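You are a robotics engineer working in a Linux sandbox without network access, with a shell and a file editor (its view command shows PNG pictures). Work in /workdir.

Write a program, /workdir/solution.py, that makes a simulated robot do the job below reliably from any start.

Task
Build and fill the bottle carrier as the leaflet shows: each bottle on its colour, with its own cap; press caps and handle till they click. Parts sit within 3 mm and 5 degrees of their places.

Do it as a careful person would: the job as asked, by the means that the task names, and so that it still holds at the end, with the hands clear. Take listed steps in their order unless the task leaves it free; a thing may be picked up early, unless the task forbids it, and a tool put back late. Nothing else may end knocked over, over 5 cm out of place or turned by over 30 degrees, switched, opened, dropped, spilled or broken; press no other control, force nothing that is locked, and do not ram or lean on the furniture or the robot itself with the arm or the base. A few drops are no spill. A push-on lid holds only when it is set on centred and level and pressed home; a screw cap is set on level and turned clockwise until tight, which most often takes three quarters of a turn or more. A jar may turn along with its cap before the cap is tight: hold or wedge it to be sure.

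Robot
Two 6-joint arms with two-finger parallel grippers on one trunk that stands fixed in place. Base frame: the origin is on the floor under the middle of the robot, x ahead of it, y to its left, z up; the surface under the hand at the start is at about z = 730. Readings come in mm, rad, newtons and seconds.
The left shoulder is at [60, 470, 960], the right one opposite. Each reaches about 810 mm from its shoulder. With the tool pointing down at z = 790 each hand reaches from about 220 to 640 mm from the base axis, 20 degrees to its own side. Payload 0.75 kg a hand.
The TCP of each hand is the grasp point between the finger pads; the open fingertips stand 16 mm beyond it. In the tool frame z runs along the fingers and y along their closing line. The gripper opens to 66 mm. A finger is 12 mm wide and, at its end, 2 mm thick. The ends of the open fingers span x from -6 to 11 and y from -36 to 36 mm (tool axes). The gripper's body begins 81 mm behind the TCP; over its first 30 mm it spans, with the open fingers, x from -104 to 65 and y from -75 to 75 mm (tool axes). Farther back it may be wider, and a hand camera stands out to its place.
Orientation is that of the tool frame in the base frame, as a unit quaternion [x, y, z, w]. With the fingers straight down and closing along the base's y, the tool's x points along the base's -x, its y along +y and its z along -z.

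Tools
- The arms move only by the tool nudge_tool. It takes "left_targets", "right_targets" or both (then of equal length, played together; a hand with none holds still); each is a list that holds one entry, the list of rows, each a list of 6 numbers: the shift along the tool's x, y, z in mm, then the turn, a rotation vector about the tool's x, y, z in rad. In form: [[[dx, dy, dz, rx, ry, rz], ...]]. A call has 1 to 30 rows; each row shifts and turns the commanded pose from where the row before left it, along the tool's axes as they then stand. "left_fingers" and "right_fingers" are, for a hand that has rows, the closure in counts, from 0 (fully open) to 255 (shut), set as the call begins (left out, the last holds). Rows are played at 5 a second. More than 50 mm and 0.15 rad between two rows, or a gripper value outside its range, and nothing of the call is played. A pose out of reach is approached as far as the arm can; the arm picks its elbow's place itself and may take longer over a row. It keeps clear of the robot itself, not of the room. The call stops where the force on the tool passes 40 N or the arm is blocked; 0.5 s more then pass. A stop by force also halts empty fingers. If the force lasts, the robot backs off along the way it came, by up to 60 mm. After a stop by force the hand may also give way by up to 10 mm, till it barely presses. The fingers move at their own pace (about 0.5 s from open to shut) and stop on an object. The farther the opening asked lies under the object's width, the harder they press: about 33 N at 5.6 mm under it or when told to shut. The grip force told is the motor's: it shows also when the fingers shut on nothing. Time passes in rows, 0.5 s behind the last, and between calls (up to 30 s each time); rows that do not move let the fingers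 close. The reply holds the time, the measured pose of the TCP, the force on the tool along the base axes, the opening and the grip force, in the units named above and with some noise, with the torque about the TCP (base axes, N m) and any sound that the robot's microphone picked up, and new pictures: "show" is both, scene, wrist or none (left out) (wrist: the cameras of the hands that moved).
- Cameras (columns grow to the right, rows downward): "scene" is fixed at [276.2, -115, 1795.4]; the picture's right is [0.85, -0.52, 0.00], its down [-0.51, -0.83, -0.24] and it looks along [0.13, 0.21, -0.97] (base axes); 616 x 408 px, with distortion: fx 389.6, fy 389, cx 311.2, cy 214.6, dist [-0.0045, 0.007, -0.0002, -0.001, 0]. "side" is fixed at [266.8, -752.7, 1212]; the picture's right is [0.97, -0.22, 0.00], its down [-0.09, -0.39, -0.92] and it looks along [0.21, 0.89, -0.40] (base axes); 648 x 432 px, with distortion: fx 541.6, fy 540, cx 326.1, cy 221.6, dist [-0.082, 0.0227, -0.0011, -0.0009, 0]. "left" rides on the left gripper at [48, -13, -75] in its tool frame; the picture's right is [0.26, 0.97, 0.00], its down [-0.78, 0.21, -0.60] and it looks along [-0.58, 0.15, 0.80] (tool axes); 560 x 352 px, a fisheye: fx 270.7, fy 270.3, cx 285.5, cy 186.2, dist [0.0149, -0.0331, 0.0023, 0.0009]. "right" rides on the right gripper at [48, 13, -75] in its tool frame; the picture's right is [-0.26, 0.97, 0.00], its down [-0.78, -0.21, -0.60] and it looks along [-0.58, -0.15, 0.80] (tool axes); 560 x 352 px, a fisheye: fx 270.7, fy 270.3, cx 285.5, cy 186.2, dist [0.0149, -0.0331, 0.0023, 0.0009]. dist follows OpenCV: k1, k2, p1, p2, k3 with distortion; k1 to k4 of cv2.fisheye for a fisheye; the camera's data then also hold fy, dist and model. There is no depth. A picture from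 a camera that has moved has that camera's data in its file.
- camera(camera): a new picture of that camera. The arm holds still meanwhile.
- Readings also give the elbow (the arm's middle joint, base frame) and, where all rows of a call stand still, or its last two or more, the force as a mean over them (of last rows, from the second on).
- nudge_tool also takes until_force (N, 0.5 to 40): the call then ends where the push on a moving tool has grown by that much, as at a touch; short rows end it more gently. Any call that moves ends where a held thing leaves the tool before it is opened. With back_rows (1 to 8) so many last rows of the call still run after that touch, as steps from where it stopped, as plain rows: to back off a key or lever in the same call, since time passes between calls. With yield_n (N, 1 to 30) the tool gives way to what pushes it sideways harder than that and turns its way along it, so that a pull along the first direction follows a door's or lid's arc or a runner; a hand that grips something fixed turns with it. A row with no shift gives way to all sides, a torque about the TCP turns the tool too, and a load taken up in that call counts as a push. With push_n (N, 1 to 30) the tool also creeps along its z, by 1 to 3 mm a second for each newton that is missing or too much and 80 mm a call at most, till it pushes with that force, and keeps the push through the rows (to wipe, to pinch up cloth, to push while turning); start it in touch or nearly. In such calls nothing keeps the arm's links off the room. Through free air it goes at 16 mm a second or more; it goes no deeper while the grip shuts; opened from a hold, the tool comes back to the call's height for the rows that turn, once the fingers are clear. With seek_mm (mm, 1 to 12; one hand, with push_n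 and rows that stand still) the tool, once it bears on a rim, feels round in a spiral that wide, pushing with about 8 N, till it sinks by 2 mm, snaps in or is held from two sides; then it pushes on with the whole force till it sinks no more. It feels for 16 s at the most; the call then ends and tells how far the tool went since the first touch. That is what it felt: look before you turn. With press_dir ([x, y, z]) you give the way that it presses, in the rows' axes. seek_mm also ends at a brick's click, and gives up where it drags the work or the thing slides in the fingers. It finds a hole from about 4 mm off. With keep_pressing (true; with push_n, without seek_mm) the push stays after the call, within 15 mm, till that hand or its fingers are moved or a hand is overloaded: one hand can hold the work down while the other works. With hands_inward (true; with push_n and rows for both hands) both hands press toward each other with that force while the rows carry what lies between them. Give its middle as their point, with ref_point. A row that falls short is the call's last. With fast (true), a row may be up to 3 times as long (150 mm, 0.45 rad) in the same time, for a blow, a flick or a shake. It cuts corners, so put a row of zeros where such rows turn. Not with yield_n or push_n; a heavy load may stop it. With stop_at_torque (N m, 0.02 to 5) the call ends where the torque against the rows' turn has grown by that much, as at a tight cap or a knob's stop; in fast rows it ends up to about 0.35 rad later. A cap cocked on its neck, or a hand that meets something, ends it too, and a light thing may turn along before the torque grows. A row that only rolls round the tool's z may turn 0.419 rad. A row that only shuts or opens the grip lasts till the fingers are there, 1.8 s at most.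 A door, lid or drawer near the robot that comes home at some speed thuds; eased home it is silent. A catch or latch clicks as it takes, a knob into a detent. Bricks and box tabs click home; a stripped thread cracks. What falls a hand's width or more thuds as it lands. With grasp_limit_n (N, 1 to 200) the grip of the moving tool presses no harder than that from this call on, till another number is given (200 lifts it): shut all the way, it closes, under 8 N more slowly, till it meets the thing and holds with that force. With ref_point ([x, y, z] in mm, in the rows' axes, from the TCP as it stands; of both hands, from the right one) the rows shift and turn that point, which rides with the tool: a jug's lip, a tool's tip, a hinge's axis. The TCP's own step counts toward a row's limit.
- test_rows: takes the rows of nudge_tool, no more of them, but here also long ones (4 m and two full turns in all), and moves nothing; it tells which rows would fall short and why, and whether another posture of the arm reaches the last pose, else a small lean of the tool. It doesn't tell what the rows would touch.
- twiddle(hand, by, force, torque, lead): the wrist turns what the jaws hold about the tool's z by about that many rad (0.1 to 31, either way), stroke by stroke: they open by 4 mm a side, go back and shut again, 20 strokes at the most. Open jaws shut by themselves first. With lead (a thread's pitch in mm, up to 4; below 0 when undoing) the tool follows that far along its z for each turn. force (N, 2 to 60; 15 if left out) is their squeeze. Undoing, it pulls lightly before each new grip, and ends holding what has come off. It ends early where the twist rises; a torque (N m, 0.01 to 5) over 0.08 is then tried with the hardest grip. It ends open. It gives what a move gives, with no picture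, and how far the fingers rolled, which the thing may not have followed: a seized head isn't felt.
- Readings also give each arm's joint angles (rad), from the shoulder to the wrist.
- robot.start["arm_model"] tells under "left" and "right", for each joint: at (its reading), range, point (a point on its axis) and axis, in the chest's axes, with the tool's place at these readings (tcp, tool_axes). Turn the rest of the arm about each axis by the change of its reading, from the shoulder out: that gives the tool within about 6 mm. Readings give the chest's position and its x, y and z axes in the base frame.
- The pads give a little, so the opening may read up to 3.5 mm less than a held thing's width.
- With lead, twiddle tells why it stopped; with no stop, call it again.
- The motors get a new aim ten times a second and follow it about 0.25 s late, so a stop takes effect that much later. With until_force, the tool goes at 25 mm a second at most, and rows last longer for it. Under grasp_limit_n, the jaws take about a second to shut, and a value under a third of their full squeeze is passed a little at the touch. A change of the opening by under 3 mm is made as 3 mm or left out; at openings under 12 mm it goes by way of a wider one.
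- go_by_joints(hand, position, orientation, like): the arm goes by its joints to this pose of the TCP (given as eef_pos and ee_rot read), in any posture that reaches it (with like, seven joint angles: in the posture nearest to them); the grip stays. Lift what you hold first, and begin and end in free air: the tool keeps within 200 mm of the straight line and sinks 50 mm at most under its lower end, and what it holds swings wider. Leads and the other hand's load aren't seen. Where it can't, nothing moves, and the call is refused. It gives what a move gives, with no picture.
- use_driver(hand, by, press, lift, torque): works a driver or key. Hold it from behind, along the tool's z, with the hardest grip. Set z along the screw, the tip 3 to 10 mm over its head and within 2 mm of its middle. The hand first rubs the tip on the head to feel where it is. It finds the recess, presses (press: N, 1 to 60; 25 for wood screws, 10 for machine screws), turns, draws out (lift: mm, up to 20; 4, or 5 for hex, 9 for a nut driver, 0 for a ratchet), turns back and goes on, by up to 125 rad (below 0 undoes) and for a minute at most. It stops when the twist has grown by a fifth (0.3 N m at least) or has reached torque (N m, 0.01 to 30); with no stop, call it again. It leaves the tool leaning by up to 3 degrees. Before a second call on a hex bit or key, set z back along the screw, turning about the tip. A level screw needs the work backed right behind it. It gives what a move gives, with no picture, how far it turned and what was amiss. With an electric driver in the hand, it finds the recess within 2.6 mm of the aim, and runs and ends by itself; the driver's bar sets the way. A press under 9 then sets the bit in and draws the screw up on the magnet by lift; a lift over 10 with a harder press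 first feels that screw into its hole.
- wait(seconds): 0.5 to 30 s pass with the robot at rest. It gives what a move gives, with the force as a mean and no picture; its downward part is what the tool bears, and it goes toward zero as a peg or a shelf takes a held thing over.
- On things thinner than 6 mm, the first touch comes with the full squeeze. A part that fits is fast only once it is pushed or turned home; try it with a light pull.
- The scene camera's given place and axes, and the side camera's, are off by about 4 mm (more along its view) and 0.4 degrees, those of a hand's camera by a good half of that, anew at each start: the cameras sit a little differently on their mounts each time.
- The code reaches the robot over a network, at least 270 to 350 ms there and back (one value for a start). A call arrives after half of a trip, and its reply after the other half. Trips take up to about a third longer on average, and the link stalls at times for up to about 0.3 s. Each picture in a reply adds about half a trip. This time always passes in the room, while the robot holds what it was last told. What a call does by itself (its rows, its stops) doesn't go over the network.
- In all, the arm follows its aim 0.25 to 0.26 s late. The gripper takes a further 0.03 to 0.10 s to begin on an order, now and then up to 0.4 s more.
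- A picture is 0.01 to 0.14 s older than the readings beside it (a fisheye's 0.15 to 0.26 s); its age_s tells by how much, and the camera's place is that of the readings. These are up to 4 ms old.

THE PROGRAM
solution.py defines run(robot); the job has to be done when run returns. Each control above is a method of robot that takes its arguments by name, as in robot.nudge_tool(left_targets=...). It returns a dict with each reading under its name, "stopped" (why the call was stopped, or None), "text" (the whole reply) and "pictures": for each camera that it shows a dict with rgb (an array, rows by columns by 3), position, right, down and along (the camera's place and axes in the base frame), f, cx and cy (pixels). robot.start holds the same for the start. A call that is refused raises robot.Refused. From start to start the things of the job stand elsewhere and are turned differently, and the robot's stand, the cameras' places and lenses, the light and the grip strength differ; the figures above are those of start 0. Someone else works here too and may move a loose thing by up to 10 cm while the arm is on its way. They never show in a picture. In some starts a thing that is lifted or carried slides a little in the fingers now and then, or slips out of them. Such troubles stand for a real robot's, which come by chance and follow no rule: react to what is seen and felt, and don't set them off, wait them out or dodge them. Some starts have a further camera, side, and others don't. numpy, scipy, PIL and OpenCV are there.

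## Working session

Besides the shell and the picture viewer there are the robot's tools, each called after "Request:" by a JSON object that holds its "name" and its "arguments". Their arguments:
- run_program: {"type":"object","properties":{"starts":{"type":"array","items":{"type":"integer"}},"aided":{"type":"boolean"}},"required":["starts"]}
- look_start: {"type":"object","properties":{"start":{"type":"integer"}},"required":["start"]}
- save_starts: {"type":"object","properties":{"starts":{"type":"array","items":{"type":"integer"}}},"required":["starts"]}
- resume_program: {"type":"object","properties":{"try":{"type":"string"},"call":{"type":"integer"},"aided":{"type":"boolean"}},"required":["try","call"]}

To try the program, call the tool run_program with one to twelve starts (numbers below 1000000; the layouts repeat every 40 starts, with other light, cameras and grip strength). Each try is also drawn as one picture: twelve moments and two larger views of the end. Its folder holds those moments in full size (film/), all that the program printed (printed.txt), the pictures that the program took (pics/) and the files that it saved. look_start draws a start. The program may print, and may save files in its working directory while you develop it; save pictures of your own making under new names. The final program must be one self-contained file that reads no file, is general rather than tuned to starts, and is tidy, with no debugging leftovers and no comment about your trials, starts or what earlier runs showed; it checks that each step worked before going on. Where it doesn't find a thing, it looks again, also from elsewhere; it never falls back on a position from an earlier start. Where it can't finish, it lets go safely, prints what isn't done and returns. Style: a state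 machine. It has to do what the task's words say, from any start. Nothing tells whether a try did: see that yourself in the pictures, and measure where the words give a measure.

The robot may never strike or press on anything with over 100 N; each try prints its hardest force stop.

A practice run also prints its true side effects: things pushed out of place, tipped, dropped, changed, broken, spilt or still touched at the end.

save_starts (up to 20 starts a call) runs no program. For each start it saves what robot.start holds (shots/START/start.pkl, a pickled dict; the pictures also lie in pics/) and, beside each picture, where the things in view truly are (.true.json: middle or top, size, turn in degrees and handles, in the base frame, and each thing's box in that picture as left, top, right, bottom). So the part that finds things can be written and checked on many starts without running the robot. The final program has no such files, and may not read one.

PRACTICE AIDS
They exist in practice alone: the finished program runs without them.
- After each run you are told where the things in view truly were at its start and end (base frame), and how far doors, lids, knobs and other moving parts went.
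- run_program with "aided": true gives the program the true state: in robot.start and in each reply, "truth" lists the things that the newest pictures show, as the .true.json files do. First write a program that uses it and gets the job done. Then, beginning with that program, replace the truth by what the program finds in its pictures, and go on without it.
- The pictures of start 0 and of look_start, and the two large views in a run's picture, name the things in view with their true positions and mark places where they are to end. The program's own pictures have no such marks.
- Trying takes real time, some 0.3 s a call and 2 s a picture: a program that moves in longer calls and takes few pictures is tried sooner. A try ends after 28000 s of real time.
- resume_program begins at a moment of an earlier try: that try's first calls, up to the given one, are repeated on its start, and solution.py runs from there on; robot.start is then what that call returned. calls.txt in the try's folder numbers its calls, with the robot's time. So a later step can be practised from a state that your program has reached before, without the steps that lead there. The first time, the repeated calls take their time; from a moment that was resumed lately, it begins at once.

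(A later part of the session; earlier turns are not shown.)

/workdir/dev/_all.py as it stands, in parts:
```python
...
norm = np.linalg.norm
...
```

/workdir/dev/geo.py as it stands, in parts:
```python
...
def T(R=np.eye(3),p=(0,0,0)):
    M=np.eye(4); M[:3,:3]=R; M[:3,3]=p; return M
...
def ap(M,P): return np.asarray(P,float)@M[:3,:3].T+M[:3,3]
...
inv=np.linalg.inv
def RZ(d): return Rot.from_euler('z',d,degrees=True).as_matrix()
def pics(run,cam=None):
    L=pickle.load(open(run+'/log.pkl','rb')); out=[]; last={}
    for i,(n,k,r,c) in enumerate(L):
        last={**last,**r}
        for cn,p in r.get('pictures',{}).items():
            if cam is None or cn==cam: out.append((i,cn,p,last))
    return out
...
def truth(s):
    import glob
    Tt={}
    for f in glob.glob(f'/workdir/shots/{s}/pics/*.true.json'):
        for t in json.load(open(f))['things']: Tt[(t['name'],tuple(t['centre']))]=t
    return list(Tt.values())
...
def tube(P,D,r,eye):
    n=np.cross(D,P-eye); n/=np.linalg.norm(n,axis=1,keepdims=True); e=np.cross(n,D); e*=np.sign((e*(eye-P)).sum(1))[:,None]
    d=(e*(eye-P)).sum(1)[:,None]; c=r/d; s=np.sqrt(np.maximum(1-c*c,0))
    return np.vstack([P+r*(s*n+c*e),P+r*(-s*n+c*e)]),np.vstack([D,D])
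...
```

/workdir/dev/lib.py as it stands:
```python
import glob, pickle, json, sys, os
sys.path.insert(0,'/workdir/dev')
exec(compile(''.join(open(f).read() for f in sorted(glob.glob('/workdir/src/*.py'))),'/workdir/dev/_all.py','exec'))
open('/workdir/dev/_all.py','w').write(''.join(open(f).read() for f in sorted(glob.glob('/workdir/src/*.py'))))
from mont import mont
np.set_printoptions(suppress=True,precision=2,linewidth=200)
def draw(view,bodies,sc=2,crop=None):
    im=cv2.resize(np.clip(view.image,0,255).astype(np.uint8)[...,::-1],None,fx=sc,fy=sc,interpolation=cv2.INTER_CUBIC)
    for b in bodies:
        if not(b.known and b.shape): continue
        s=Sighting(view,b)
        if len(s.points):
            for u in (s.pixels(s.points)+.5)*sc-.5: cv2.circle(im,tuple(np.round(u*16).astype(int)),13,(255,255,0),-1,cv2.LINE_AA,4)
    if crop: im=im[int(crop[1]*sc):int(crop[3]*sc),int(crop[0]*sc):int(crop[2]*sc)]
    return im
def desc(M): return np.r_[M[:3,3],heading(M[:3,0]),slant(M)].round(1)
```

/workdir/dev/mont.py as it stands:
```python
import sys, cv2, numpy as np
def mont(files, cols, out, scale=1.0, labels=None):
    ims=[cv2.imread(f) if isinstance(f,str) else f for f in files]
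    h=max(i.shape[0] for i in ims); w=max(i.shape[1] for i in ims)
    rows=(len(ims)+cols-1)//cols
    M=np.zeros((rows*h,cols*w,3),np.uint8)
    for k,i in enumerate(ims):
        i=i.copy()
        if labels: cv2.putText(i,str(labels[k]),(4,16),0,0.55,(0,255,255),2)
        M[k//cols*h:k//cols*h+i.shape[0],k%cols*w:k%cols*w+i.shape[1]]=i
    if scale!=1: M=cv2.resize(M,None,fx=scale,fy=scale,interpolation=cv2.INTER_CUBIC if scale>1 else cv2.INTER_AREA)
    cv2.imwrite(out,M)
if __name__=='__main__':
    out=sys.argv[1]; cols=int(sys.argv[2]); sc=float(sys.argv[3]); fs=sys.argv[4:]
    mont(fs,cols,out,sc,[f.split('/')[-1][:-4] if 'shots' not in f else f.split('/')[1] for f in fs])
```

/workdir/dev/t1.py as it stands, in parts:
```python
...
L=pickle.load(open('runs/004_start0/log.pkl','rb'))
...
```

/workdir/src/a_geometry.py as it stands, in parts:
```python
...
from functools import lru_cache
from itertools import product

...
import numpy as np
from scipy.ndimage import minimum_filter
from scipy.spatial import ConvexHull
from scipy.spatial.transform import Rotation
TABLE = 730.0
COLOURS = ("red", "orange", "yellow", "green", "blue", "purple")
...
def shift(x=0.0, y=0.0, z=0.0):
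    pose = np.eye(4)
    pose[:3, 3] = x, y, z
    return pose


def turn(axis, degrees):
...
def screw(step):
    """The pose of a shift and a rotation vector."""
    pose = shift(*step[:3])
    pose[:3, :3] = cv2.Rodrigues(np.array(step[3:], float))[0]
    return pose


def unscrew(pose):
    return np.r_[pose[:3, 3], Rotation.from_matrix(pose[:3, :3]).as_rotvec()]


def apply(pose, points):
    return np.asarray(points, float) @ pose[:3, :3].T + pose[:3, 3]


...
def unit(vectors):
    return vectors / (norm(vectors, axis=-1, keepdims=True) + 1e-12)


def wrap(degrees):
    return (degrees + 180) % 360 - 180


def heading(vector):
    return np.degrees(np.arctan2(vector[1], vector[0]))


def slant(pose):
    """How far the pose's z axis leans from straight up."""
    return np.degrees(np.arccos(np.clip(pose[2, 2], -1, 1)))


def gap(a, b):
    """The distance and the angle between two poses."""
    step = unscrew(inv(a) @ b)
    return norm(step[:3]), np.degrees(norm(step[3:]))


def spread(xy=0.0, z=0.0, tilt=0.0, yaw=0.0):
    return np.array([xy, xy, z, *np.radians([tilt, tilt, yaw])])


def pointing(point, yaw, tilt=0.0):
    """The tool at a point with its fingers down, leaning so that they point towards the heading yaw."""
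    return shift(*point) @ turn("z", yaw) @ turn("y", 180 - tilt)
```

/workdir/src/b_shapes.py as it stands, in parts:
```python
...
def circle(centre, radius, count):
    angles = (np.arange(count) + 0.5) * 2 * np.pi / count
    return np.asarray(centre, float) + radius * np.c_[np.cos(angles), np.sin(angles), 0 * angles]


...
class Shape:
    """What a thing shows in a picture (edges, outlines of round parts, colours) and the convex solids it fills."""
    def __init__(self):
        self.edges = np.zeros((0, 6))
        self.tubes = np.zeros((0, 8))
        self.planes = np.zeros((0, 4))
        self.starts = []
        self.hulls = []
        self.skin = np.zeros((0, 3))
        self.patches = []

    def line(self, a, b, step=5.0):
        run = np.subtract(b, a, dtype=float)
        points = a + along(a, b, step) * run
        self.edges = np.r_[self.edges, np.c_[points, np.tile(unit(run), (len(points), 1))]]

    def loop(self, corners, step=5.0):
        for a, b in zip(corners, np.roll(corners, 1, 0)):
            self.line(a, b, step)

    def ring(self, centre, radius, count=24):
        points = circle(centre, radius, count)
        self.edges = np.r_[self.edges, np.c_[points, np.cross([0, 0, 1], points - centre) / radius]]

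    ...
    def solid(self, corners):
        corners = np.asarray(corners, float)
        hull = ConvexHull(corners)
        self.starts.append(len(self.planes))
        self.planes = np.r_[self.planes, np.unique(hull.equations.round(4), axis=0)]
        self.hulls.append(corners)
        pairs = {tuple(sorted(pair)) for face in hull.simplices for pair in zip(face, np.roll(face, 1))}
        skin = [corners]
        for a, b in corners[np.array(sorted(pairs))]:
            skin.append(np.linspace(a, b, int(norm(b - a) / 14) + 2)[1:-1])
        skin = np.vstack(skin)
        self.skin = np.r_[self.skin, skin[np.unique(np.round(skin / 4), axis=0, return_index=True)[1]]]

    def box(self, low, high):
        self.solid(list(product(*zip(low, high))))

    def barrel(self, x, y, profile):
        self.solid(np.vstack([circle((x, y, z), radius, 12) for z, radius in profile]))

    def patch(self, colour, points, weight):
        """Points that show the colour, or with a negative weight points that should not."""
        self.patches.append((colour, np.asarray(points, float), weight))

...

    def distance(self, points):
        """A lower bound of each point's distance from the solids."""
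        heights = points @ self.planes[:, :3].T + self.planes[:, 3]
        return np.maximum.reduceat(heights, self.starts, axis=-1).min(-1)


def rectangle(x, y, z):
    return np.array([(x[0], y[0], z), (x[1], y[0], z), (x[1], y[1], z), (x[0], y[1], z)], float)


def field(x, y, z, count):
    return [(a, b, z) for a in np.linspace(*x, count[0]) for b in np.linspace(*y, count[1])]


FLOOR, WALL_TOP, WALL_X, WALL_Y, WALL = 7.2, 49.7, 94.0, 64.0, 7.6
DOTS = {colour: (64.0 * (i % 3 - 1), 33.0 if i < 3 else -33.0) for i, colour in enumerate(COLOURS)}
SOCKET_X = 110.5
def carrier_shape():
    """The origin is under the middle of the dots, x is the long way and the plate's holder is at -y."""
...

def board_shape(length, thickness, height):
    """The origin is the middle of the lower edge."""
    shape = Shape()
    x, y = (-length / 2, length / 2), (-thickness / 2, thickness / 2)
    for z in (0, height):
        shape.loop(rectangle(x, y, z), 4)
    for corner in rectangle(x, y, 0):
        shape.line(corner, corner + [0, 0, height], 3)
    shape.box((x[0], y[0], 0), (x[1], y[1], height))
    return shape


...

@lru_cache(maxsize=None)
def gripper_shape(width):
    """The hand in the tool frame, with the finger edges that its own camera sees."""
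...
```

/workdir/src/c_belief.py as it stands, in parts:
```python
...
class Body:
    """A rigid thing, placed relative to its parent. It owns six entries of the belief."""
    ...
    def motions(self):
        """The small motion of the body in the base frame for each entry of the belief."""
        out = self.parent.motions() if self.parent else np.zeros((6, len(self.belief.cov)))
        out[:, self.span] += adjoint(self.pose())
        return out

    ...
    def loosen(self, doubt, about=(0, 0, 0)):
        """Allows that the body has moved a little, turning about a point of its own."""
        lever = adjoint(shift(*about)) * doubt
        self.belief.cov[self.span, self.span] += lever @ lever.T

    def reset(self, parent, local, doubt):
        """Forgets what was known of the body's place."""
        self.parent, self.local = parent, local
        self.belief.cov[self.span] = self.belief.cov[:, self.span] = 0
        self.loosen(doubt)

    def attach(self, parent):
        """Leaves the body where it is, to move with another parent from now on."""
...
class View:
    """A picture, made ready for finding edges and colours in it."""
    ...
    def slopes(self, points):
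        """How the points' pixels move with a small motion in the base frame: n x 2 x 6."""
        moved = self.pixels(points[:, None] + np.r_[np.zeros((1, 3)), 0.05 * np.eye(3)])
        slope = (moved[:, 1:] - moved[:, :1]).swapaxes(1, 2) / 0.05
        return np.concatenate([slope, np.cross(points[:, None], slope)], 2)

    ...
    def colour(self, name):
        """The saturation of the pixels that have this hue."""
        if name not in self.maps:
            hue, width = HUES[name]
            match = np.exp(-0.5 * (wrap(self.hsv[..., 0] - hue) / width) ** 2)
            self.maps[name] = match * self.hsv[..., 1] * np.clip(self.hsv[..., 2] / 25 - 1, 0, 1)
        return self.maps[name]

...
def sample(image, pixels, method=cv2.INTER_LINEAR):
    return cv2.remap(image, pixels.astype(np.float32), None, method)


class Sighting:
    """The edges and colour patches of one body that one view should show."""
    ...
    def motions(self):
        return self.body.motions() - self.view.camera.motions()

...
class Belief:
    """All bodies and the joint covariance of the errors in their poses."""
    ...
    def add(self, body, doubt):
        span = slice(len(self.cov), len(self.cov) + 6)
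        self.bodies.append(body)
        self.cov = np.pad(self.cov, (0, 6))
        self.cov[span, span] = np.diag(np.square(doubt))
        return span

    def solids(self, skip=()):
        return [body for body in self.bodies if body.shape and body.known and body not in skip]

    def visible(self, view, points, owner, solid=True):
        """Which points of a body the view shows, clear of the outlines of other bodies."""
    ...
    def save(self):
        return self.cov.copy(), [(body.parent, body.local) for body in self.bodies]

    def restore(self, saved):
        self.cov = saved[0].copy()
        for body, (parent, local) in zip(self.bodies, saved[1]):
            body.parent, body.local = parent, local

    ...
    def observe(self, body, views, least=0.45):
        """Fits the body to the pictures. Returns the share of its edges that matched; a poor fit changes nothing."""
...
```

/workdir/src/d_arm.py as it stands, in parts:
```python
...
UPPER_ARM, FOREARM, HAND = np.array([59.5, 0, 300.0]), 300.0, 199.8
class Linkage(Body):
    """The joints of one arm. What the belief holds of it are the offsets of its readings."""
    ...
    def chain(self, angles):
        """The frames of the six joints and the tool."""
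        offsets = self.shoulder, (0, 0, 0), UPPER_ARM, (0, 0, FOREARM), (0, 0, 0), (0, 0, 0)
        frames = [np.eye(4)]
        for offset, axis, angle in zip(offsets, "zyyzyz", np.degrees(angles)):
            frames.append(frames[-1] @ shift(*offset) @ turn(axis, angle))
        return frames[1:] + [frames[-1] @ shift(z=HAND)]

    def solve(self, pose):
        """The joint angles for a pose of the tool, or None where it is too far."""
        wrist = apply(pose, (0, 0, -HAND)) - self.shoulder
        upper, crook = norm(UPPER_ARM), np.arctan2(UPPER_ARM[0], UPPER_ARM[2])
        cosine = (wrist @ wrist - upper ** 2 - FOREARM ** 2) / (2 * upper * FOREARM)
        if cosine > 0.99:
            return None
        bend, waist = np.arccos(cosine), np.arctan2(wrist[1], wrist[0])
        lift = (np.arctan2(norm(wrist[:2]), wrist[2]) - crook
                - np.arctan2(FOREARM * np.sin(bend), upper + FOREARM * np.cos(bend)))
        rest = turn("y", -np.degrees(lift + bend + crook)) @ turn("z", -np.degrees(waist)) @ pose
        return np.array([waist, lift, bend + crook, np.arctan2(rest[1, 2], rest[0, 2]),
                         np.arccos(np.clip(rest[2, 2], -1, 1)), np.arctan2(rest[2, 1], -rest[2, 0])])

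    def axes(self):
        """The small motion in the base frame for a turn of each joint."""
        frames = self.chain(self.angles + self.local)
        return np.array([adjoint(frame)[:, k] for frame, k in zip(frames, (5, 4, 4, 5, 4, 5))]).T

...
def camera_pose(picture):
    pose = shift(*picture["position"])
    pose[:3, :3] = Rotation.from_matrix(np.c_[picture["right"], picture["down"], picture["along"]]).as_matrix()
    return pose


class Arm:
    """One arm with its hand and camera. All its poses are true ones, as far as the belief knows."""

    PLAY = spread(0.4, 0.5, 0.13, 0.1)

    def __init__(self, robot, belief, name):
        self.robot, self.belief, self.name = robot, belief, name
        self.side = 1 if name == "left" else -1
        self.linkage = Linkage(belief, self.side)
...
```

View /workdir/view/b.png

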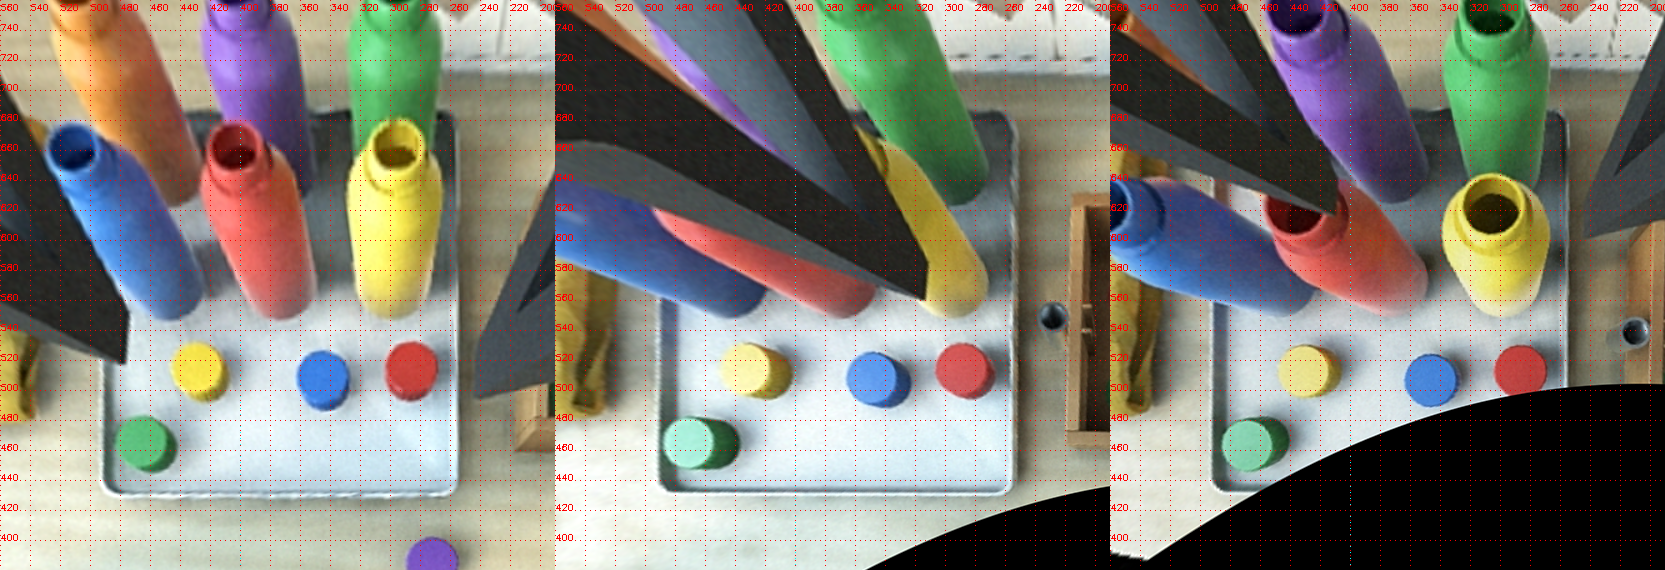

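```bash
cd /workdir
python - <<'EOF'
import sys; sys.path.insert(0,'dev')
from geo import *
for s in range(40):
    t={x['name']:x for x in truth(s)}
    b={k.split()[0]:np.array(v['centre']) for k,v in t.items() if 'bottle' in k}
    d=b['orange']-b['green']; yaw=np.degrees(np.arctan2(d[1],d[0]))-90; M=inv(T(RZ(yaw),b['purple']))
    g=dict(yellow=(-77,-76),red=(-77,0),blue=(-77,76),green=(0,-76),purple=(0,0),orange=(0,76))
    odd={k:ap(M,v).round().tolist() for k,v in b.items() if np.linalg.norm(ap(M,v)[:2]-g[k])>4}
    c=t['plywood carrier base']; L=t['long divider']
    print(s,b['purple'][:2],round(yaw),odd or '',c['centre'][:2],c['yaw'],L['centre'][:2],L['yaw'],[(k[0],*map(int,v['centre'][:2])) for k,v in t.items() if 'cap' in k and v['centre'][2]<741])
EOF
```

```text
0 [652. 375.] 0  [528.0, 112.0] -91.0 [578.0, -170.0] -88.0 [('o', 319, 287)]
1 [652. 375.] 0  [578.0, 63.0] 5.0 [584.0, -193.0] -96.0 [('o', 377, 278)]
2 [602. 375.] 0  [530.0, 72.0] -173.0 [521.0, -169.0] -91.0 [('o', 239, 312)]
3 [670. 382.] 2  [558.0, 110.0] -96.0 [574.0, -182.0] -87.0 []
4 [660. 391.] 2  [562.0, 120.0] -86.0 [571.0, -178.0] -89.0 [('o', 407, 212)]
5 [602. 275.] 0 {'blue': [-103.0, 86.0, 0.0]} [518.0, 18.0] -12.0 [528.0, -281.0] -87.0 [('o', 300, 181), ('g', 384, 416)]
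6 [652. 325.] 0  [521.0, 40.0] -9.0 [576.0, -239.0] -92.0 [('o', 335, 239)]
7 [616. 273.] -2  [508.0, -3.0] -95.0 [530.0, -285.0] -90.0 [('o', 278, 260)]
8 [652. 275.] 0  [470.0, -12.0] 2.0 [575.0, -298.0] -96.0 [('y', 426, 413)]
9 [652. 275.] 0  [509.0, 10.0] -21.0 [585.0, -274.0] -98.0 [('o', 377, 175)]
10 [614. 345.] 0  [512.0, 53.0] -92.0 [528.0, -232.0] -91.0 []
11 [652. 375.] 0  [634.0, 115.0] -95.0 [572.0, -185.0] -90.0 [('o', 358, 319), ('y', 440, 519)]
12 [652. 275.] 0  [496.0, -13.0] 2.0 [583.0, -297.0] -95.0 [('o', 384, 135), ('g', 429, 424)]
13 [616. 293.] -1  [509.0, 8.0] -71.0 [515.0, -290.0] -93.0 [('o', 285, 212)]
14 [652. 275.] 0  [511.0, 8.0] -15.0 [576.0, -277.0] -85.0 [('o', 372, 190), ('y', 428, 414)]
15 [664. 276.] -2 {'blue': [-81.0, 87.0, 0.0]} [494.0, 21.0] 175.0 [586.0, -261.0] -91.0 [('o', 367, 178)]
16 [657. 296.] 3  [461.0, 15.0] 26.0 [588.0, -301.0] -96.0 []
17 [654. 380.] -2 {'blue': [-71.0, 91.0, 0.0]} [490.0, 109.0] 144.0 [580.0, -185.0] -90.0 []
18 [653. 384.] 0  [559.0, 108.0] -95.0 [580.0, -185.0] -90.0 [('o', 369, 325)]
19 [652. 375.] 0  [577.0, 72.0] -166.0 [580.0, -185.0] -90.0 [('o', 467, 235)]
20 [661. 398.] 3  [538.0, 132.0] 176.0 [569.0, -185.0] -90.0 [('o', 331, 291)]
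21 [664. 277.] -6  [550.0, 7.0] -89.0 [569.0, -291.0] -97.0 [('o', 330, 287)]
22 [665. 272.] -5  [520.0, -7.0] 140.0 [580.0, -285.0] -90.0 []
23 [602. 325.] 0  [497.0, 48.0] -159.0 [535.0, -244.0] -97.0 [('o', 306, 311), ('g', 382, 475)]
24 [652. 375.] 0  [463.0, 98.0] 162.0 [585.0, -189.0] -93.0 [('o', 321, 320), ('g', 424, 523)]
25 [602. 275.] 0  [486.0, -3.0] 160.0 [532.0, -268.0] -90.0 []
26 [656. 367.] 0  [566.0, 88.0] 0.0 [575.0, -183.0] -106.0 [('r', 443, 525)]
27 [602. 275.] 0  [470.0, -5.0] -165.0 [526.0, -262.0] -89.0 [('y', 372, 422)]
28 [652. 275.] 0 {'yellow': [-87.0, -86.0, 0.0]} [514.0, -5.0] 7.0 [588.0, -283.0] -93.0 [('o', 374, 147), ('y', 497, 429)]
29 [657. 273.] -1  [558.0, 5.0] -162.0 [569.0, -284.0] -92.0 [('o', 328, 202)]
30 [620. 278.] 1  [536.0, -43.0] 169.0 [530.0, -285.0] -90.0 [('o', 347, 145)]
31 [622. 297.] 2  [512.0, 22.0] 171.0 [521.0, -285.0] -91.0 [('o', 300, 151)]
32 [652. 325.] 0 {'yellow': [-125.0, -89.0, 0.0]} [541.0, 59.0] 84.0 [571.0, -230.0] -96.0 [('o', 384, 309)]
33 [652. 275.] 0  [523.0, -1.0] -22.0 [574.0, -273.0] -84.0 [('o', 335, 229), ('g', 437, 415)]
34 [652. 375.] 0  [532.0, 96.0] -99.0 [580.0, -185.0] -90.0 [('o', 341, 256)]
35 [663. 396.] 3  [544.0, 128.0] 92.0 [589.0, -167.0] -93.0 [('o', 368, 369)]
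36 [654. 395.] 0  [501.0, 101.0] 85.0 [582.0, -188.0] -94.0 [('o', 300, 316)]
37 [663. 284.] -3  [489.0, 30.0] -13.0 [570.0, -258.0] -87.0 [('o', 364, 186)]
38 [602. 275.] 0  [422.0, -4.0] -140.0 [530.0, -285.0] -90.0 [('o', 264, 263)]
39 [602. 375.] 0  [465.0, 111.0] 2.0 [539.0, -197.0] -95.0 [('o', 299, 214)]
```

```bash
cd /workdir; python - <<'EOF'
import re
s=open('src/a_geometry.py').read()
s=s.replace("from scipy.ndimage import minimum_filter\n","").replace("from itertools import product","from itertools import pairwise, product")
s+='''

def fingertips(point, yaw, tilt=0.0):
    """Like pointing, with the middle of the fingertips at the point."""
    return pointing(point, yaw, tilt) @ shift(-2.5, 0, -16.9)


def upright(pose, height):
    """The pose stood upright at a height."""
    return shift(*pose[:2, 3], height) @ turn("z", heading(pose[:3, 0]))
'''
open('src/a_geometry.py','w').write(s)
s=open('src/b_shapes.py').read()
a=s.index('def board_shape'); b=s.index('@lru_cache')
s=s[:a]+'''def board_shape(length, thickness, height, slots=(), slot_span=(0, 0)):
    """The origin is the middle of the lower edge."""
    shape = Shape()
    x, y = (-length / 2, length / 2), (-thickness / 2, thickness / 2)
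    for z in (0, height):
        shape.loop(rectangle(x, y, z), 4)
    for corner in rectangle(x, y, 0):
        shape.line(corner, corner + [0, 0, height], 3)
    for slot in slots:
        shape.edges = shape.edges[(abs(shape.edges[:, 0] - slot) > 7) | (abs(shape.edges[:, 2] - slot_span[0]) > 30)]
        for side, face in product((-3, 3), y):
            shape.line((slot + side, face, slot_span[0]), (slot + side, face, slot_span[1]), 4)
    shape.box((x[0], y[0], 0), (x[1], y[1], height))
    return shape


BOTTLE = ((0, 25.0), (76, 25.1), (81, 24.3), (87, 21.4), (94.3, 16.4))
NECK_RADIUS, BOTTLE_TOP = 13.5, 104.0


def bottle_shape(colour):
    shape = Shape()
    for (low, low_radius), (high, high_radius) in pairwise(BOTTLE):
        shape.tube((0, 0, low), (0, 0, high), low_radius, high_radius, 4)
    shape.tube((0, 0, 96), (0, 0, BOTTLE_TOP - 1), NECK_RADIUS, NECK_RADIUS, 2.5)
    shape.ring((0, 0, 0), 25, 32)
    shape.ring((0, 0, BOTTLE_TOP - 0.3), 13.1)
    shape.ring((0, 0, BOTTLE_TOP), 11, 28)
    shape.barrel(0, 0, BOTTLE)
    shape.barrel(0, 0, [(94, NECK_RADIUS), (BOTTLE_TOP - 0.3, NECK_RADIUS)])
    inside = [circle((0, 0, z), radius, 6) for z, radius in ((25, 18), (50, 18), (78, 18), (98, 10))]
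    shape.patch(colour, np.vstack(inside), 1)
    shape.patch(colour, np.r_[circle((0, 0, 115), 45, 8), circle((0, 0, -5), 45, 8)], -0.8)
    return shape


CAP_RADIUS, CAP_TOP = 17.4, 15.2


def cap_shape(colour):
    shape = Shape()
    shape.ring((0, 0, CAP_TOP - 0.2), 16.6, 32)
    shape.ring((0, 0, 0), CAP_RADIUS, 32)
    shape.tube((0, 0, 0), (0, 0, CAP_TOP - 1), CAP_RADIUS, CAP_RADIUS, 3)
    shape.barrel(0, 0, [(0, CAP_RADIUS), (CAP_TOP - 2, CAP_RADIUS), (CAP_TOP - 0.2, 16.4)])
    shape.patch(colour, np.r_[circle((0, 0, CAP_TOP), 12, 8), circle((0, 0, 5), 12, 8)], 1)
    shape.patch(colour, circle((0, 0, 8), 30, 12), -1)
    return shape


HANDLE_HEIGHT = 148.3


def handle_shape():
    """The origin is midway between the ends of the legs."""
    shape = Shape()
    rod, bend, grip = 3.7, 27.0, 9.1
    arc = np.radians(np.linspace(0, 90, 5))
    for side in (-1, 1):
        knee = np.c_[side * (SOCKET_X - bend + bend * np.cos(arc)), 0 * arc, HANDLE_HEIGHT - bend + bend * np.sin(arc)]
        for a, b in pairwise([(side * SOCKET_X, 0, 0), *knee, (side * 50, 0, HANDLE_HEIGHT)]):
            shape.tube(a, b, rod, rod)
            shape.solid([np.add(end, corner) for end in (a, b) for corner in np.r_[np.eye(3), -np.eye(3)] * rod])
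        for v in np.linspace(-7, 7, 5):
            shape.line((side * 50.3, -2, HANDLE_HEIGHT + v), (side * 50.3, 2, HANDLE_HEIGHT + v))
    shape.edges = np.zeros((0, 6))
    shape.tube((-46, 0, HANDLE_HEIGHT), (46, 0, HANDLE_HEIGHT), grip, grip, 4)
    shape.solid([(x, u, HANDLE_HEIGHT + v) for x in (-50, 50) for u, v, _ in circle((0, 0, 0), grip, 8)])
    shape.patch("wood", field((-40, 40), (0, 0), HANDLE_HEIGHT, (7, 1)), 0.3)
    return shape


TRAY_FLOOR, TRAY_RIM = 6.0, 13.8


def tray_shape(x, y):
    shape = Shape()
    shape.loop(rectangle(x, y, TRAY_RIM), 6)
    corner_gap = norm(shape.edges[:, None, :3] - rectangle(x, y, TRAY_RIM), axis=2).min(1)
    shape.edges = shape.edges[corner_gap > 12]
    shape.box((x[0] + 3, y[0] + 3, 0), (x[1] - 3, y[1] - 3, TRAY_FLOOR - 1))
    for end, inward in ((0, 4), (1, -4)):
        shape.box((x[end], y[0], 4), (x[end] + inward, y[1], TRAY_RIM))
        shape.box((x[0], y[end], 4), (x[1], y[end] + inward, TRAY_RIM))
    return shape


def kit_shape():
    """The blue tray. The origin is under the middle of the long divider."""
    shape = tray_shape((-128.5, 128.5), (-144, 82.5))
    shape.patch("blue", field((-115, 115), (-132, 70), TRAY_FLOOR, (7, 7)), 1)
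    shape.patch("blue", np.r_[field((-145, 145), (-135, 75), TRAY_FLOOR, (2, 6)),
                              field((-120, 120), (-160, 100), TRAY_FLOOR, (6, 2))], -1)
    for side in (-1, 1):
        shape.barrel(side * SOCKET_X, 54.5, [(5, 9), (31, 9)])
    return shape


def room_shape():
    """The table, the robot's own stand and the leaflet beyond the work."""
    shape = Shape()
    shape.box((-500, -1000, TABLE - 300), (1000, 1000, TABLE - 1))
    shape.box((-500, -700, TABLE - 1), (178, 700, 833))
    shape.box((720, -700, TABLE - 1), (1000, 700, 1100))
    shape.skin = shape.skin[:1]
    return shape


'''+s[b:]
s=s.replace('''        for v in np.linspace(-7, 7, 5):
            shape.line((side * 50.3, -2, HANDLE_HEIGHT + v), (side * 50.3, 2, HANDLE_HEIGHT + v))
    shape.edges = np.zeros((0, 6))
''','')
s=s.replace("        self.hulls = []\n","").replace("        self.hulls.append(corners)\n","")
open('src/b_shapes.py','w').write(s)

s=open('src/c_belief.py').read()
s+='''
    def candidates(self, body, view, poses, count):
        """The few of many poses at which the picture's colours suit the body best and nothing else is."""
        def placed(points):
            return np.einsum("kij,nj->kni", poses[:, :3, :3], points) + poses[:, None, :3, 3]

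        def suits(colour, points):
            pixels = view.pixels(placed(points))
            return np.concatenate([sample(smooth[colour], block) for block in np.array_split(pixels, 8)]).mean(1)

        smooth = {colour: cv2.GaussianBlur(view.colour(colour), (0, 0), 2) for colour, _, _ in body.shape.patches}
        middle = body.shape.skin.mean(0)[None]
        poses = poses[self.visible(view, placed(middle)[:, 0], body, solid=False)]
        if len(poses) < 8:
            return []
        merit = sum(weight * suits(colour, points) for colour, points, weight in body.shape.patches)
        marks, found = placed(body.shape.skin[:: len(body.shape.skin) // 4]), []
        while len(found) < count and merit.max() > 0.1:
            found.append(poses[merit.argmax()])
            merit[norm(marks - marks[merit.argmax()], axis=2).max(1) < 30] = 0
        return found

    def discover(self, body, view, pose, doubt):
        """Puts the body where a picture roughly shows it, which ties its errors to those of that camera."""
        body.reset(None, pose, doubt)
        rows = view.slopes(apply(pose, body.shape.skin)).reshape(-1, 6) @ (body.motions() - view.camera.motions())
        information = rows.T @ rows / len(rows) * 6 / 5.0 ** 2
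        self.cov = np.linalg.solve(np.eye(len(self.cov)) + self.cov @ information, self.cov)

    def clearance(self, movers, poses, skip=()):
        """The least distance from the other bodies of shapes that ride on a frame, for each pose of that frame."""
        least = np.full(len(poses), 60.0)
        for shape, offset in movers:
            middle, radius = shape.bounds()
            for body in self.solids(skip):
                relative = inv(body.pose()) @ np.asarray(poses) @ offset
                near = body.shape.distance(relative[:, :3] @ np.r_[middle, 1]) < radius + least
                for i in np.flatnonzero(near):
                    least[i] = min(least[i], body.shape.distance(apply(relative[i], shape.skin)).min(),
                                   shape.distance(apply(inv(relative[i]), body.shape.skin)).min())
        return least
'''
open('src/c_belief.py','w').write(s)
s=open('src/b_shapes.py').read()
s=s.replace('''    def distance(self, points):''','''    def bounds(self):
        middle = (self.skin.min(0) + self.skin.max(0)) / 2
        return middle, norm(self.skin - middle, axis=1).max()

    def distance(self, points):''')
s=s.replace("int(norm(b - a) / 14) + 2)[1:-1])","min(int(norm(b - a) / 14), 20) + 2)[1:-1])")
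open('src/b_shapes.py','w').write(s)

s=open('src/d_arm.py').read()
s=s[:s.index('class Arm:')]+'''class Setback(Exception):
    """A step did not go as planned."""


class Arm:
    """One arm with its hand and camera. All its poses are true ones, as far as the belief knows."""

    PLAY = spread(0.4, 0.5, 0.13, 0.1)
    STIFFNESS = np.array([170e3, 320e3, 300e3, 35e3, 115e3, 35e3])
    OPEN = 66.0

    def __init__(self, robot, belief, name):
        self.robot, self.belief, self.name = robot, belief, name
        self.side = 1 if name == "left" else -1
        self.linkage = Linkage(belief, self.side)
        self.hand = Body(belief, name + " hand", None, self.linkage, np.eye(4), self.PLAY)
        mount = inv(self.reading(robot.start)) @ camera_pose(robot.start["pictures"][name])
        self.camera = Body(belief, name, None, self.hand, mount, spread(1.4, 2.8, 0.3, 0.3))
        self.lags = np.radians([[0.13, 1.6, 0.75, 0.15, 0.6, 0.15], [-0.13, 0.25, 0.2, -0.15, 0.3, -0.1]])
        self.rising = np.ones(6, int)
        self.command = self.reading(robot.start)
        self.load = None
        self.clicks = 0
        self.linkage.angles = self.linkage.solve(self.command)
        self.read(robot.start)

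    def reading(self, reply):
        pose = shift(*reply[self.name + "_eef_pos"])
        pose[:3, :3] = Rotation.from_quat(reply[self.name + "_ee_rot"]).as_matrix()
        return pose

    def read(self, reply):
        """Takes in new readings. What the offsets leave unexplained changes as the arm moves."""
        before = self.linkage.pose()
        self.linkage.angles = self.linkage.solve(self.reading(reply))
        distance, angle = gap(before, self.linkage.pose())
        kept = np.exp(-distance / 150 - angle / 25)
        self.hand.local = screw(kept * unscrew(self.hand.local))
        self.belief.cov[self.hand.span] *= kept
        self.belief.cov[:, self.hand.span] *= kept
        self.hand.loosen(self.PLAY * np.sqrt(1 - kept ** 2))
        self.width = reply[self.name + "_grip_width"]
        self.hand.shape = gripper_shape(round(self.width * 2) / 2)
        self.clicks += "click" in reply.get("text", "").lower()

    def pose(self):
        return self.hand.pose()

    def view(self):
        return View(self.robot.camera(camera=self.name)["pictures"][self.name], self.camera)

    def joints(self, pose):
        """The readings at which the hand is truly at the pose."""
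        return self.linkage.solve(pose @ inv(self.hand.local)) - self.linkage.local

    def strain(self, pose):
        """How awkward the pose is for the arm: about 0 to 1, and infinite where it is out of reach."""
        _, lift, elbow, twist, wrist, roll = np.degrees(self.joints(pose))
        if not (34 < elbow < 160 and lift < 68 and abs(twist) < 120 and 18 < wrist < 120 and abs(roll) < 165):
            return np.inf
        return (max(0, 50 - elbow) / 25) ** 2 + (twist / 120) ** 2 + (roll / 180) ** 2 + (max(0, 40 - wrist) / 30) ** 2

    def raised(self, pose, height):
        """The pose lifted to a height, and drawn in as far as the arm needs for that."""
        pose = shift(z=max(0, height - pose[2, 3])) @ pose
        while norm(reach := apply(pose, (0, 0, -HAND)) - self.linkage.shoulder) > 594 and norm(reach[:2]) > 100:
            pose = shift(*(-5 * unit(reach[:2]))) @ pose
        return pose

    def between(self, a, b, step=35.0):
        """Poses from a to b: the wrist goes straight and the hand swings the way round that its joint allows."""
        turned = np.degrees(self.joints(b) - self.joints(a))
        *_, z, w = Rotation.from_matrix(b[:3, :3] @ a[:3, :3].T).as_quat()
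        swing = turned[0] - turned[5] + wrap(2 * np.degrees(np.arctan2(z, w)) - turned[0] + turned[5])
        rest = unscrew(inv(a) @ turn("z", -swing) @ b) * [0, 0, 0, 1, 1, 1]
        wrists = apply(a, (0, 0, -HAND)), apply(b, (0, 0, -HAND))
        angle = np.hypot(swing, np.degrees(norm(rest)))
        count = int(max(gap(a, b)[0] / step, angle / min(7.5, step / 2))) + 1
        poses = []
        for t in np.arange(1, count + 1) / count:
            pose = turn("z", t * swing) @ a @ screw(t * rest)
            pose[:3, 3] = (1 - t) * wrists[0] + t * wrists[1] + HAND * pose[:3, 2]
            poses.append(pose)
        return poses

    def path(self, poses, step=35.0):
        return [pose for a, b in pairwise([self.pose(), *poses]) for pose in self.between(a, b, step)]

    def anchor(self):
        """Sets the commanded pose afresh, to where it keeps the arm as it stands."""
        angles = self.linkage.angles - self.lags.mean(0)
        self.command = self.linkage.chain(angles)[-1]
        like = np.insert(angles * [-self.side, 1, 1, -self.side, 1, -self.side], 2, 0)
        orientation = Rotation.from_matrix(self.command[:3, :3]).as_quat()
        try:
            self.read(self.robot.go_by_joints(hand=self.name, position=self.command[:3, 3].tolist(),
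                                              orientation=orientation.tolist(), like=like.tolist()))
        except self.robot.Refused:
            self.command = self.linkage.chain(self.linkage.angles)[-1]

    def play(self, rows, **options):
        for first in range(0, len(rows), 30):
            reply = self.robot.nudge_tool(**{self.name + "_targets": [rows[first:first + 30]]}, **options)
            self.read(reply)
            if reply["stopped"]:
                self.anchor()
                raise Setback(f"the {self.name} arm was stopped: {reply['stopped']}")

    def move(self, *poses, step=35.0, free=True, force=(0, 0, 0)):
        """Moves through the poses. Each joint is led by the lag that friction gives it in the way that it turns,
        and by what it yields to the force that the fingertips are to exert. In free air the lags are learnt."""
        tips = apply(self.pose(), (0, 0, 17))
        yielding = self.linkage.axes().T @ np.r_[force, np.cross(tips, force)] / self.STIFFNESS
        rows, angles = [], self.linkage.angles
        for pose in self.path(poses, step):
            before, angles = angles, self.joints(pose)
            turning = abs(angles - before) > 3e-4
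            self.rising = np.where(turning, angles > before, self.rising)
            aim = angles - self.lags[self.rising, range(6)] + yielding
            command = self.linkage.chain(aim)[-1]
            distance, angle = gap(self.command, command)
            for left in range(int(max(distance / 48, angle / 8.3)) + 1, 0, -1):
                row = unscrew(inv(self.command) @ command) / left
                rows.append(row.tolist())
                self.command = self.command @ screw(row)
        self.play(rows)
        if free:
            surprise = self.linkage.angles - aim - self.lags[self.rising, range(6)]
            self.lags[self.rising, range(6)] += turning * np.clip(surprise, -0.01, 0.01) * [0.7, 0.9, 0.9, 0.5, 0.5, 0.5]

    def settle(self, pose, tolerance=0.6, point=(0, 0, 17)):
        """Moves to the pose and corrects till a point of the hand is that near its place."""
        for _ in range(5):
            self.move(pose)
            if norm(apply(self.pose(), point) - apply(pose, point)) < tolerance:
                return

    def fingers(self, width, force=200):
        closure = int(np.clip((self.OPEN - width) / 0.259, 0, 255))
        self.play([[0.0] * 6] * 2, **{self.name + "_fingers": closure, "grasp_limit_n": force})
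'''
s=s.replace('''        """The joint angles for a pose of the tool, or None where it is too far."""''','''        """The joint angles for a pose of the tool. The elbow is stretched out where the pose is too far."""''')
s=s.replace('''        if cosine > 0.99:
            return None
        bend, waist = np.arccos(cosine),''','''        bend, waist = np.arccos(min(cosine, 1)),''')
open('src/d_arm.py','w').write(s)
EOF
cat > src/e_parts.py <<'EOF'


# ---------------------------------------------------------------------------------------------------- parts

class Part(Body):
    """A thing to be put in. Its seat is a pose on its home, and the other poses here are relative to the seat."""

    turns = (0,)
    grip_force = 200
    clicks = False
    lift = 30.0
    slack = (2.0, 2.0, 2.0)
    shake = spread(1.5, 1.5, 2, 1)

    def __init__(self, belief, name, shape, arm, home, seat):
        super().__init__(belief, name, shape)
        self.arm, self.home, self.seat = arm, home, seat
        self.hold = self.goal = None
        self.done = self.clicked = False
        self.attempts = 0

    def place(self):
        return self.home.pose() @ self.goal

    def error(self):
        """The part's pose relative to its seat, in the nearest of the turns that look alike."""
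        error = inv(self.home.pose() @ self.seat) @ self.pose()
        return error @ turn("z", min(self.turns, key=lambda angle: abs(wrap(heading(error[:3, 0]) + angle))))

    def seated(self):
        error = self.error()
        return bool((abs(error[:3, 3]) < self.slack).all() and gap(error, np.eye(4))[1] < 4)


class Board(Part):
    """A divider or the plate. One lower corner goes in first and draws the carrier into line for the other."""

    turns = (0, 180)
    opening = 28.0

    def __init__(self, belief, name, shape, arm, home, seat, rim, holds):
        super().__init__(belief, name, shape, arm, home, seat)
        self.rim, self.holds = rim - seat[2, 3], holds
        self.half, self.width, self.top = shape.skin.max(0) * [1, 2, 1]

    def leaning(self, offset, height, drop):
        """The board with its leading corner at this height, shifted that way and so much below the other."""
        lean = turn("y", np.degrees(np.arcsin(drop / 2 / self.half)))
        return shift(self.half + offset, 0, height) @ lean @ shift(-self.half)

    def looks(self):
        return [self.leaning(-2, self.top + 12, 7), self.leaning(-2, self.rim + 5, 7)]

    def way_in(self):
        rim = self.rim
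        return [self.leaning(*step) for step in ((-2, rim - 1.5, 7), (-2, rim - 4, 7), (2, rim - 4, 7),
                                                 (1.6, rim - 6, 3), (1.4, rim - 9, 0), (1, rim - 16, 0),
                                                 (0.6, rim / 3, 0), (0.6, 0.5, 0))]


class Plate(Board):
    """The plate finds its slot by sliding down the wall."""

    turns = (0,)

    def looks(self):
        return [shift(y=-4) @ self.leaning(-2, WALL_TOP + 12, 7), shift(y=-2.5) @ self.leaning(-2, self.rim + 5, 7)]

    def way_in(self):
        return [shift(y=1.5) @ pose for pose in (self.leaning(-2, self.rim + 4, 7), *super().way_in())]


class Round(Part):
    turns = tuple(range(0, 360, 15))
    shake = spread(1.5, 1.5, 2)

    def error(self):
        error = inv(self.home.pose() @ self.seat) @ self.pose()
        return error @ turn("z", -heading(error[:3, 0]))


class Bottle(Round):
    opening, width = 62.0, 50.0
    lift = 110.0
    holds = [fingertips((0, 0, height), 0, tilt) for height in (59, 67) for tilt in (0, 8, 14, 18, 22, 26, 30)]

    def __init__(self, belief, colour, arm, carrier):
        super().__init__(belief, colour + " bottle", bottle_shape(colour), arm, carrier, shift(*DOTS[colour], FLOOR))

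    def seated(self):
        return super().seated() and norm(self.error()[:2, 3]) < 2.2

    def looks(self):
        return [shift(z=75), shift(z=25)]

    def way_in(self):
        return [shift(z=8), shift(z=2.5), shift(z=-0.5)]


class Cap(Round):
    opening, width = 52.0, 2 * CAP_RADIUS
    clicks = True
    top = CAP_TOP
    holds = [fingertips((0, 0, 3.5 + tilt / 10), 0, tilt) for tilt in (0, 6, 12, 18, 24, 30)]

    def __init__(self, belief, colour, arm, bottle):
        super().__init__(belief, colour + " cap", cap_shape(colour), arm, bottle, shift(z=94.5))

    def looks(self):
        return [shift(*(-28 * self.hold[:2, 0]), 45), shift(z=18)]

    def way_in(self):
        return [shift(z=z) for z in (12, 8, 5, 2.5, 0)]


class Handle(Part):
    turns = (0, 180)
    opening, width = 50.0, 18.2
    clicks = True
    lift = 45.0
    top = HANDLE_HEIGHT + 9
    shake = spread(1.5, 1.5, 1.5, 1)
    holds = [shift(z=HANDLE_HEIGHT) @ turn("x", side * tilt) @ pointing((0, 0, 3), 0)
             for tilt in (0, 12, 20, 26, 32, 38) for side in (-1, 1)]

    def __init__(self, belief, arm, carrier):
        super().__init__(belief, "handle", handle_shape(), arm, carrier, shift(z=20))

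    def looks(self):
        return [shift(z=60), shift(z=38)]

    def way_in(self):
        return [shift(z=z) for z in (32, 27, 22, 16, 10, 5, 0)]
EOF
cat > src/f_job.py <<'EOF'


# ---------------------------------------------------------------------------------------------------- the job

WORK_PLACE = np.array([296.0, 15.0])
STIR = spread(2.0, 0.0, 0.0, 1.0)


def grid(x, y, step, heights, yaws=(0,)):
    """Upright poses all over a patch of the table."""
    cells = np.array(list(product(np.arange(*x, step), np.arange(*y, step), heights)))
    poses = np.repeat([turn("z", yaw) for yaw in yaws], len(cells), 0)
    poses[:, :3, 3] = np.tile(cells, (len(yaws), 1))
    return poses


class Job:
    """The state machine. Each state is a method that returns the name of the next."""

    def __init__(self, robot):
        self.robot = robot
        self.belief = belief = Belief()
        self.left, self.right = self.arms = [Arm(robot, belief, name) for name in ("left", "right")]
        self.scene = Body(belief, "scene", local=camera_pose(robot.start["pictures"]["scene"]),
                          doubt=spread(4, 8, 0.4, 0.4))
        self.room = Body(belief, "room", room_shape(), local=np.eye(4))
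        self.carrier = carrier = Body(belief, "carrier", carrier_shape())
        self.kit = Body(belief, "blue tray", kit_shape())
        self.tray = Body(belief, "white tray", tray_shape((-128, 128), (-116.5, 116.5)))
        end_on = [fingertips((x, 0, 38), 180, tilt) for x, tilt in ((62, 48), (66, 52), (68, 58), (10, 0), (10, 15))]
        off_middle = [fingertips((22, 0, 38), yaw, tilt) for tilt in (0, 10, 20, 30) for yaw in (180, 0)]
        on_top = [fingertips((0, 0, 44), yaw, tilt) for tilt in (0, 10, 20, 30) for yaw in (180, 0)]
        self.boards = [Board(belief, "long divider", board_shape(186, 5, 60, (-32, 32), (53, 31)), self.right,
                             carrier, shift(z=FLOOR), WALL_TOP, end_on)]
        self.boards += [Board(belief, "short divider", board_shape(126, 5, 60, (0,), (5, 29)), self.right, carrier,
                              shift(x, 0, FLOOR) @ turn("z", 90), WALL_TOP, off_middle) for x in (-32, 32)]
        self.boards += [Plate(belief, "name plate", board_shape(50, 4, 58), self.right, carrier,
                              shift(0, -74.5, 9.5), 37.0, on_top)]
        self.bottles = [Bottle(belief, colour, self.left, carrier) for colour in COLOURS]
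        self.caps = [Cap(belief, colour, self.left, bottle) for colour, bottle in zip(COLOURS, self.bottles)]
        self.handle = Handle(belief, self.right, carrier)
        self.steps = [self.boards[:1], self.boards[1:3], self.boards[3:], self.bottles, self.caps, [self.handle]]
        self.parts = [part for step in self.steps for part in step]
        self.part = None
        self.draws = 0
        self.state = "wake"

    def run(self):
        while self.state:
            self.step()

    def step(self):
        try:
            self.state = getattr(self, self.state)()
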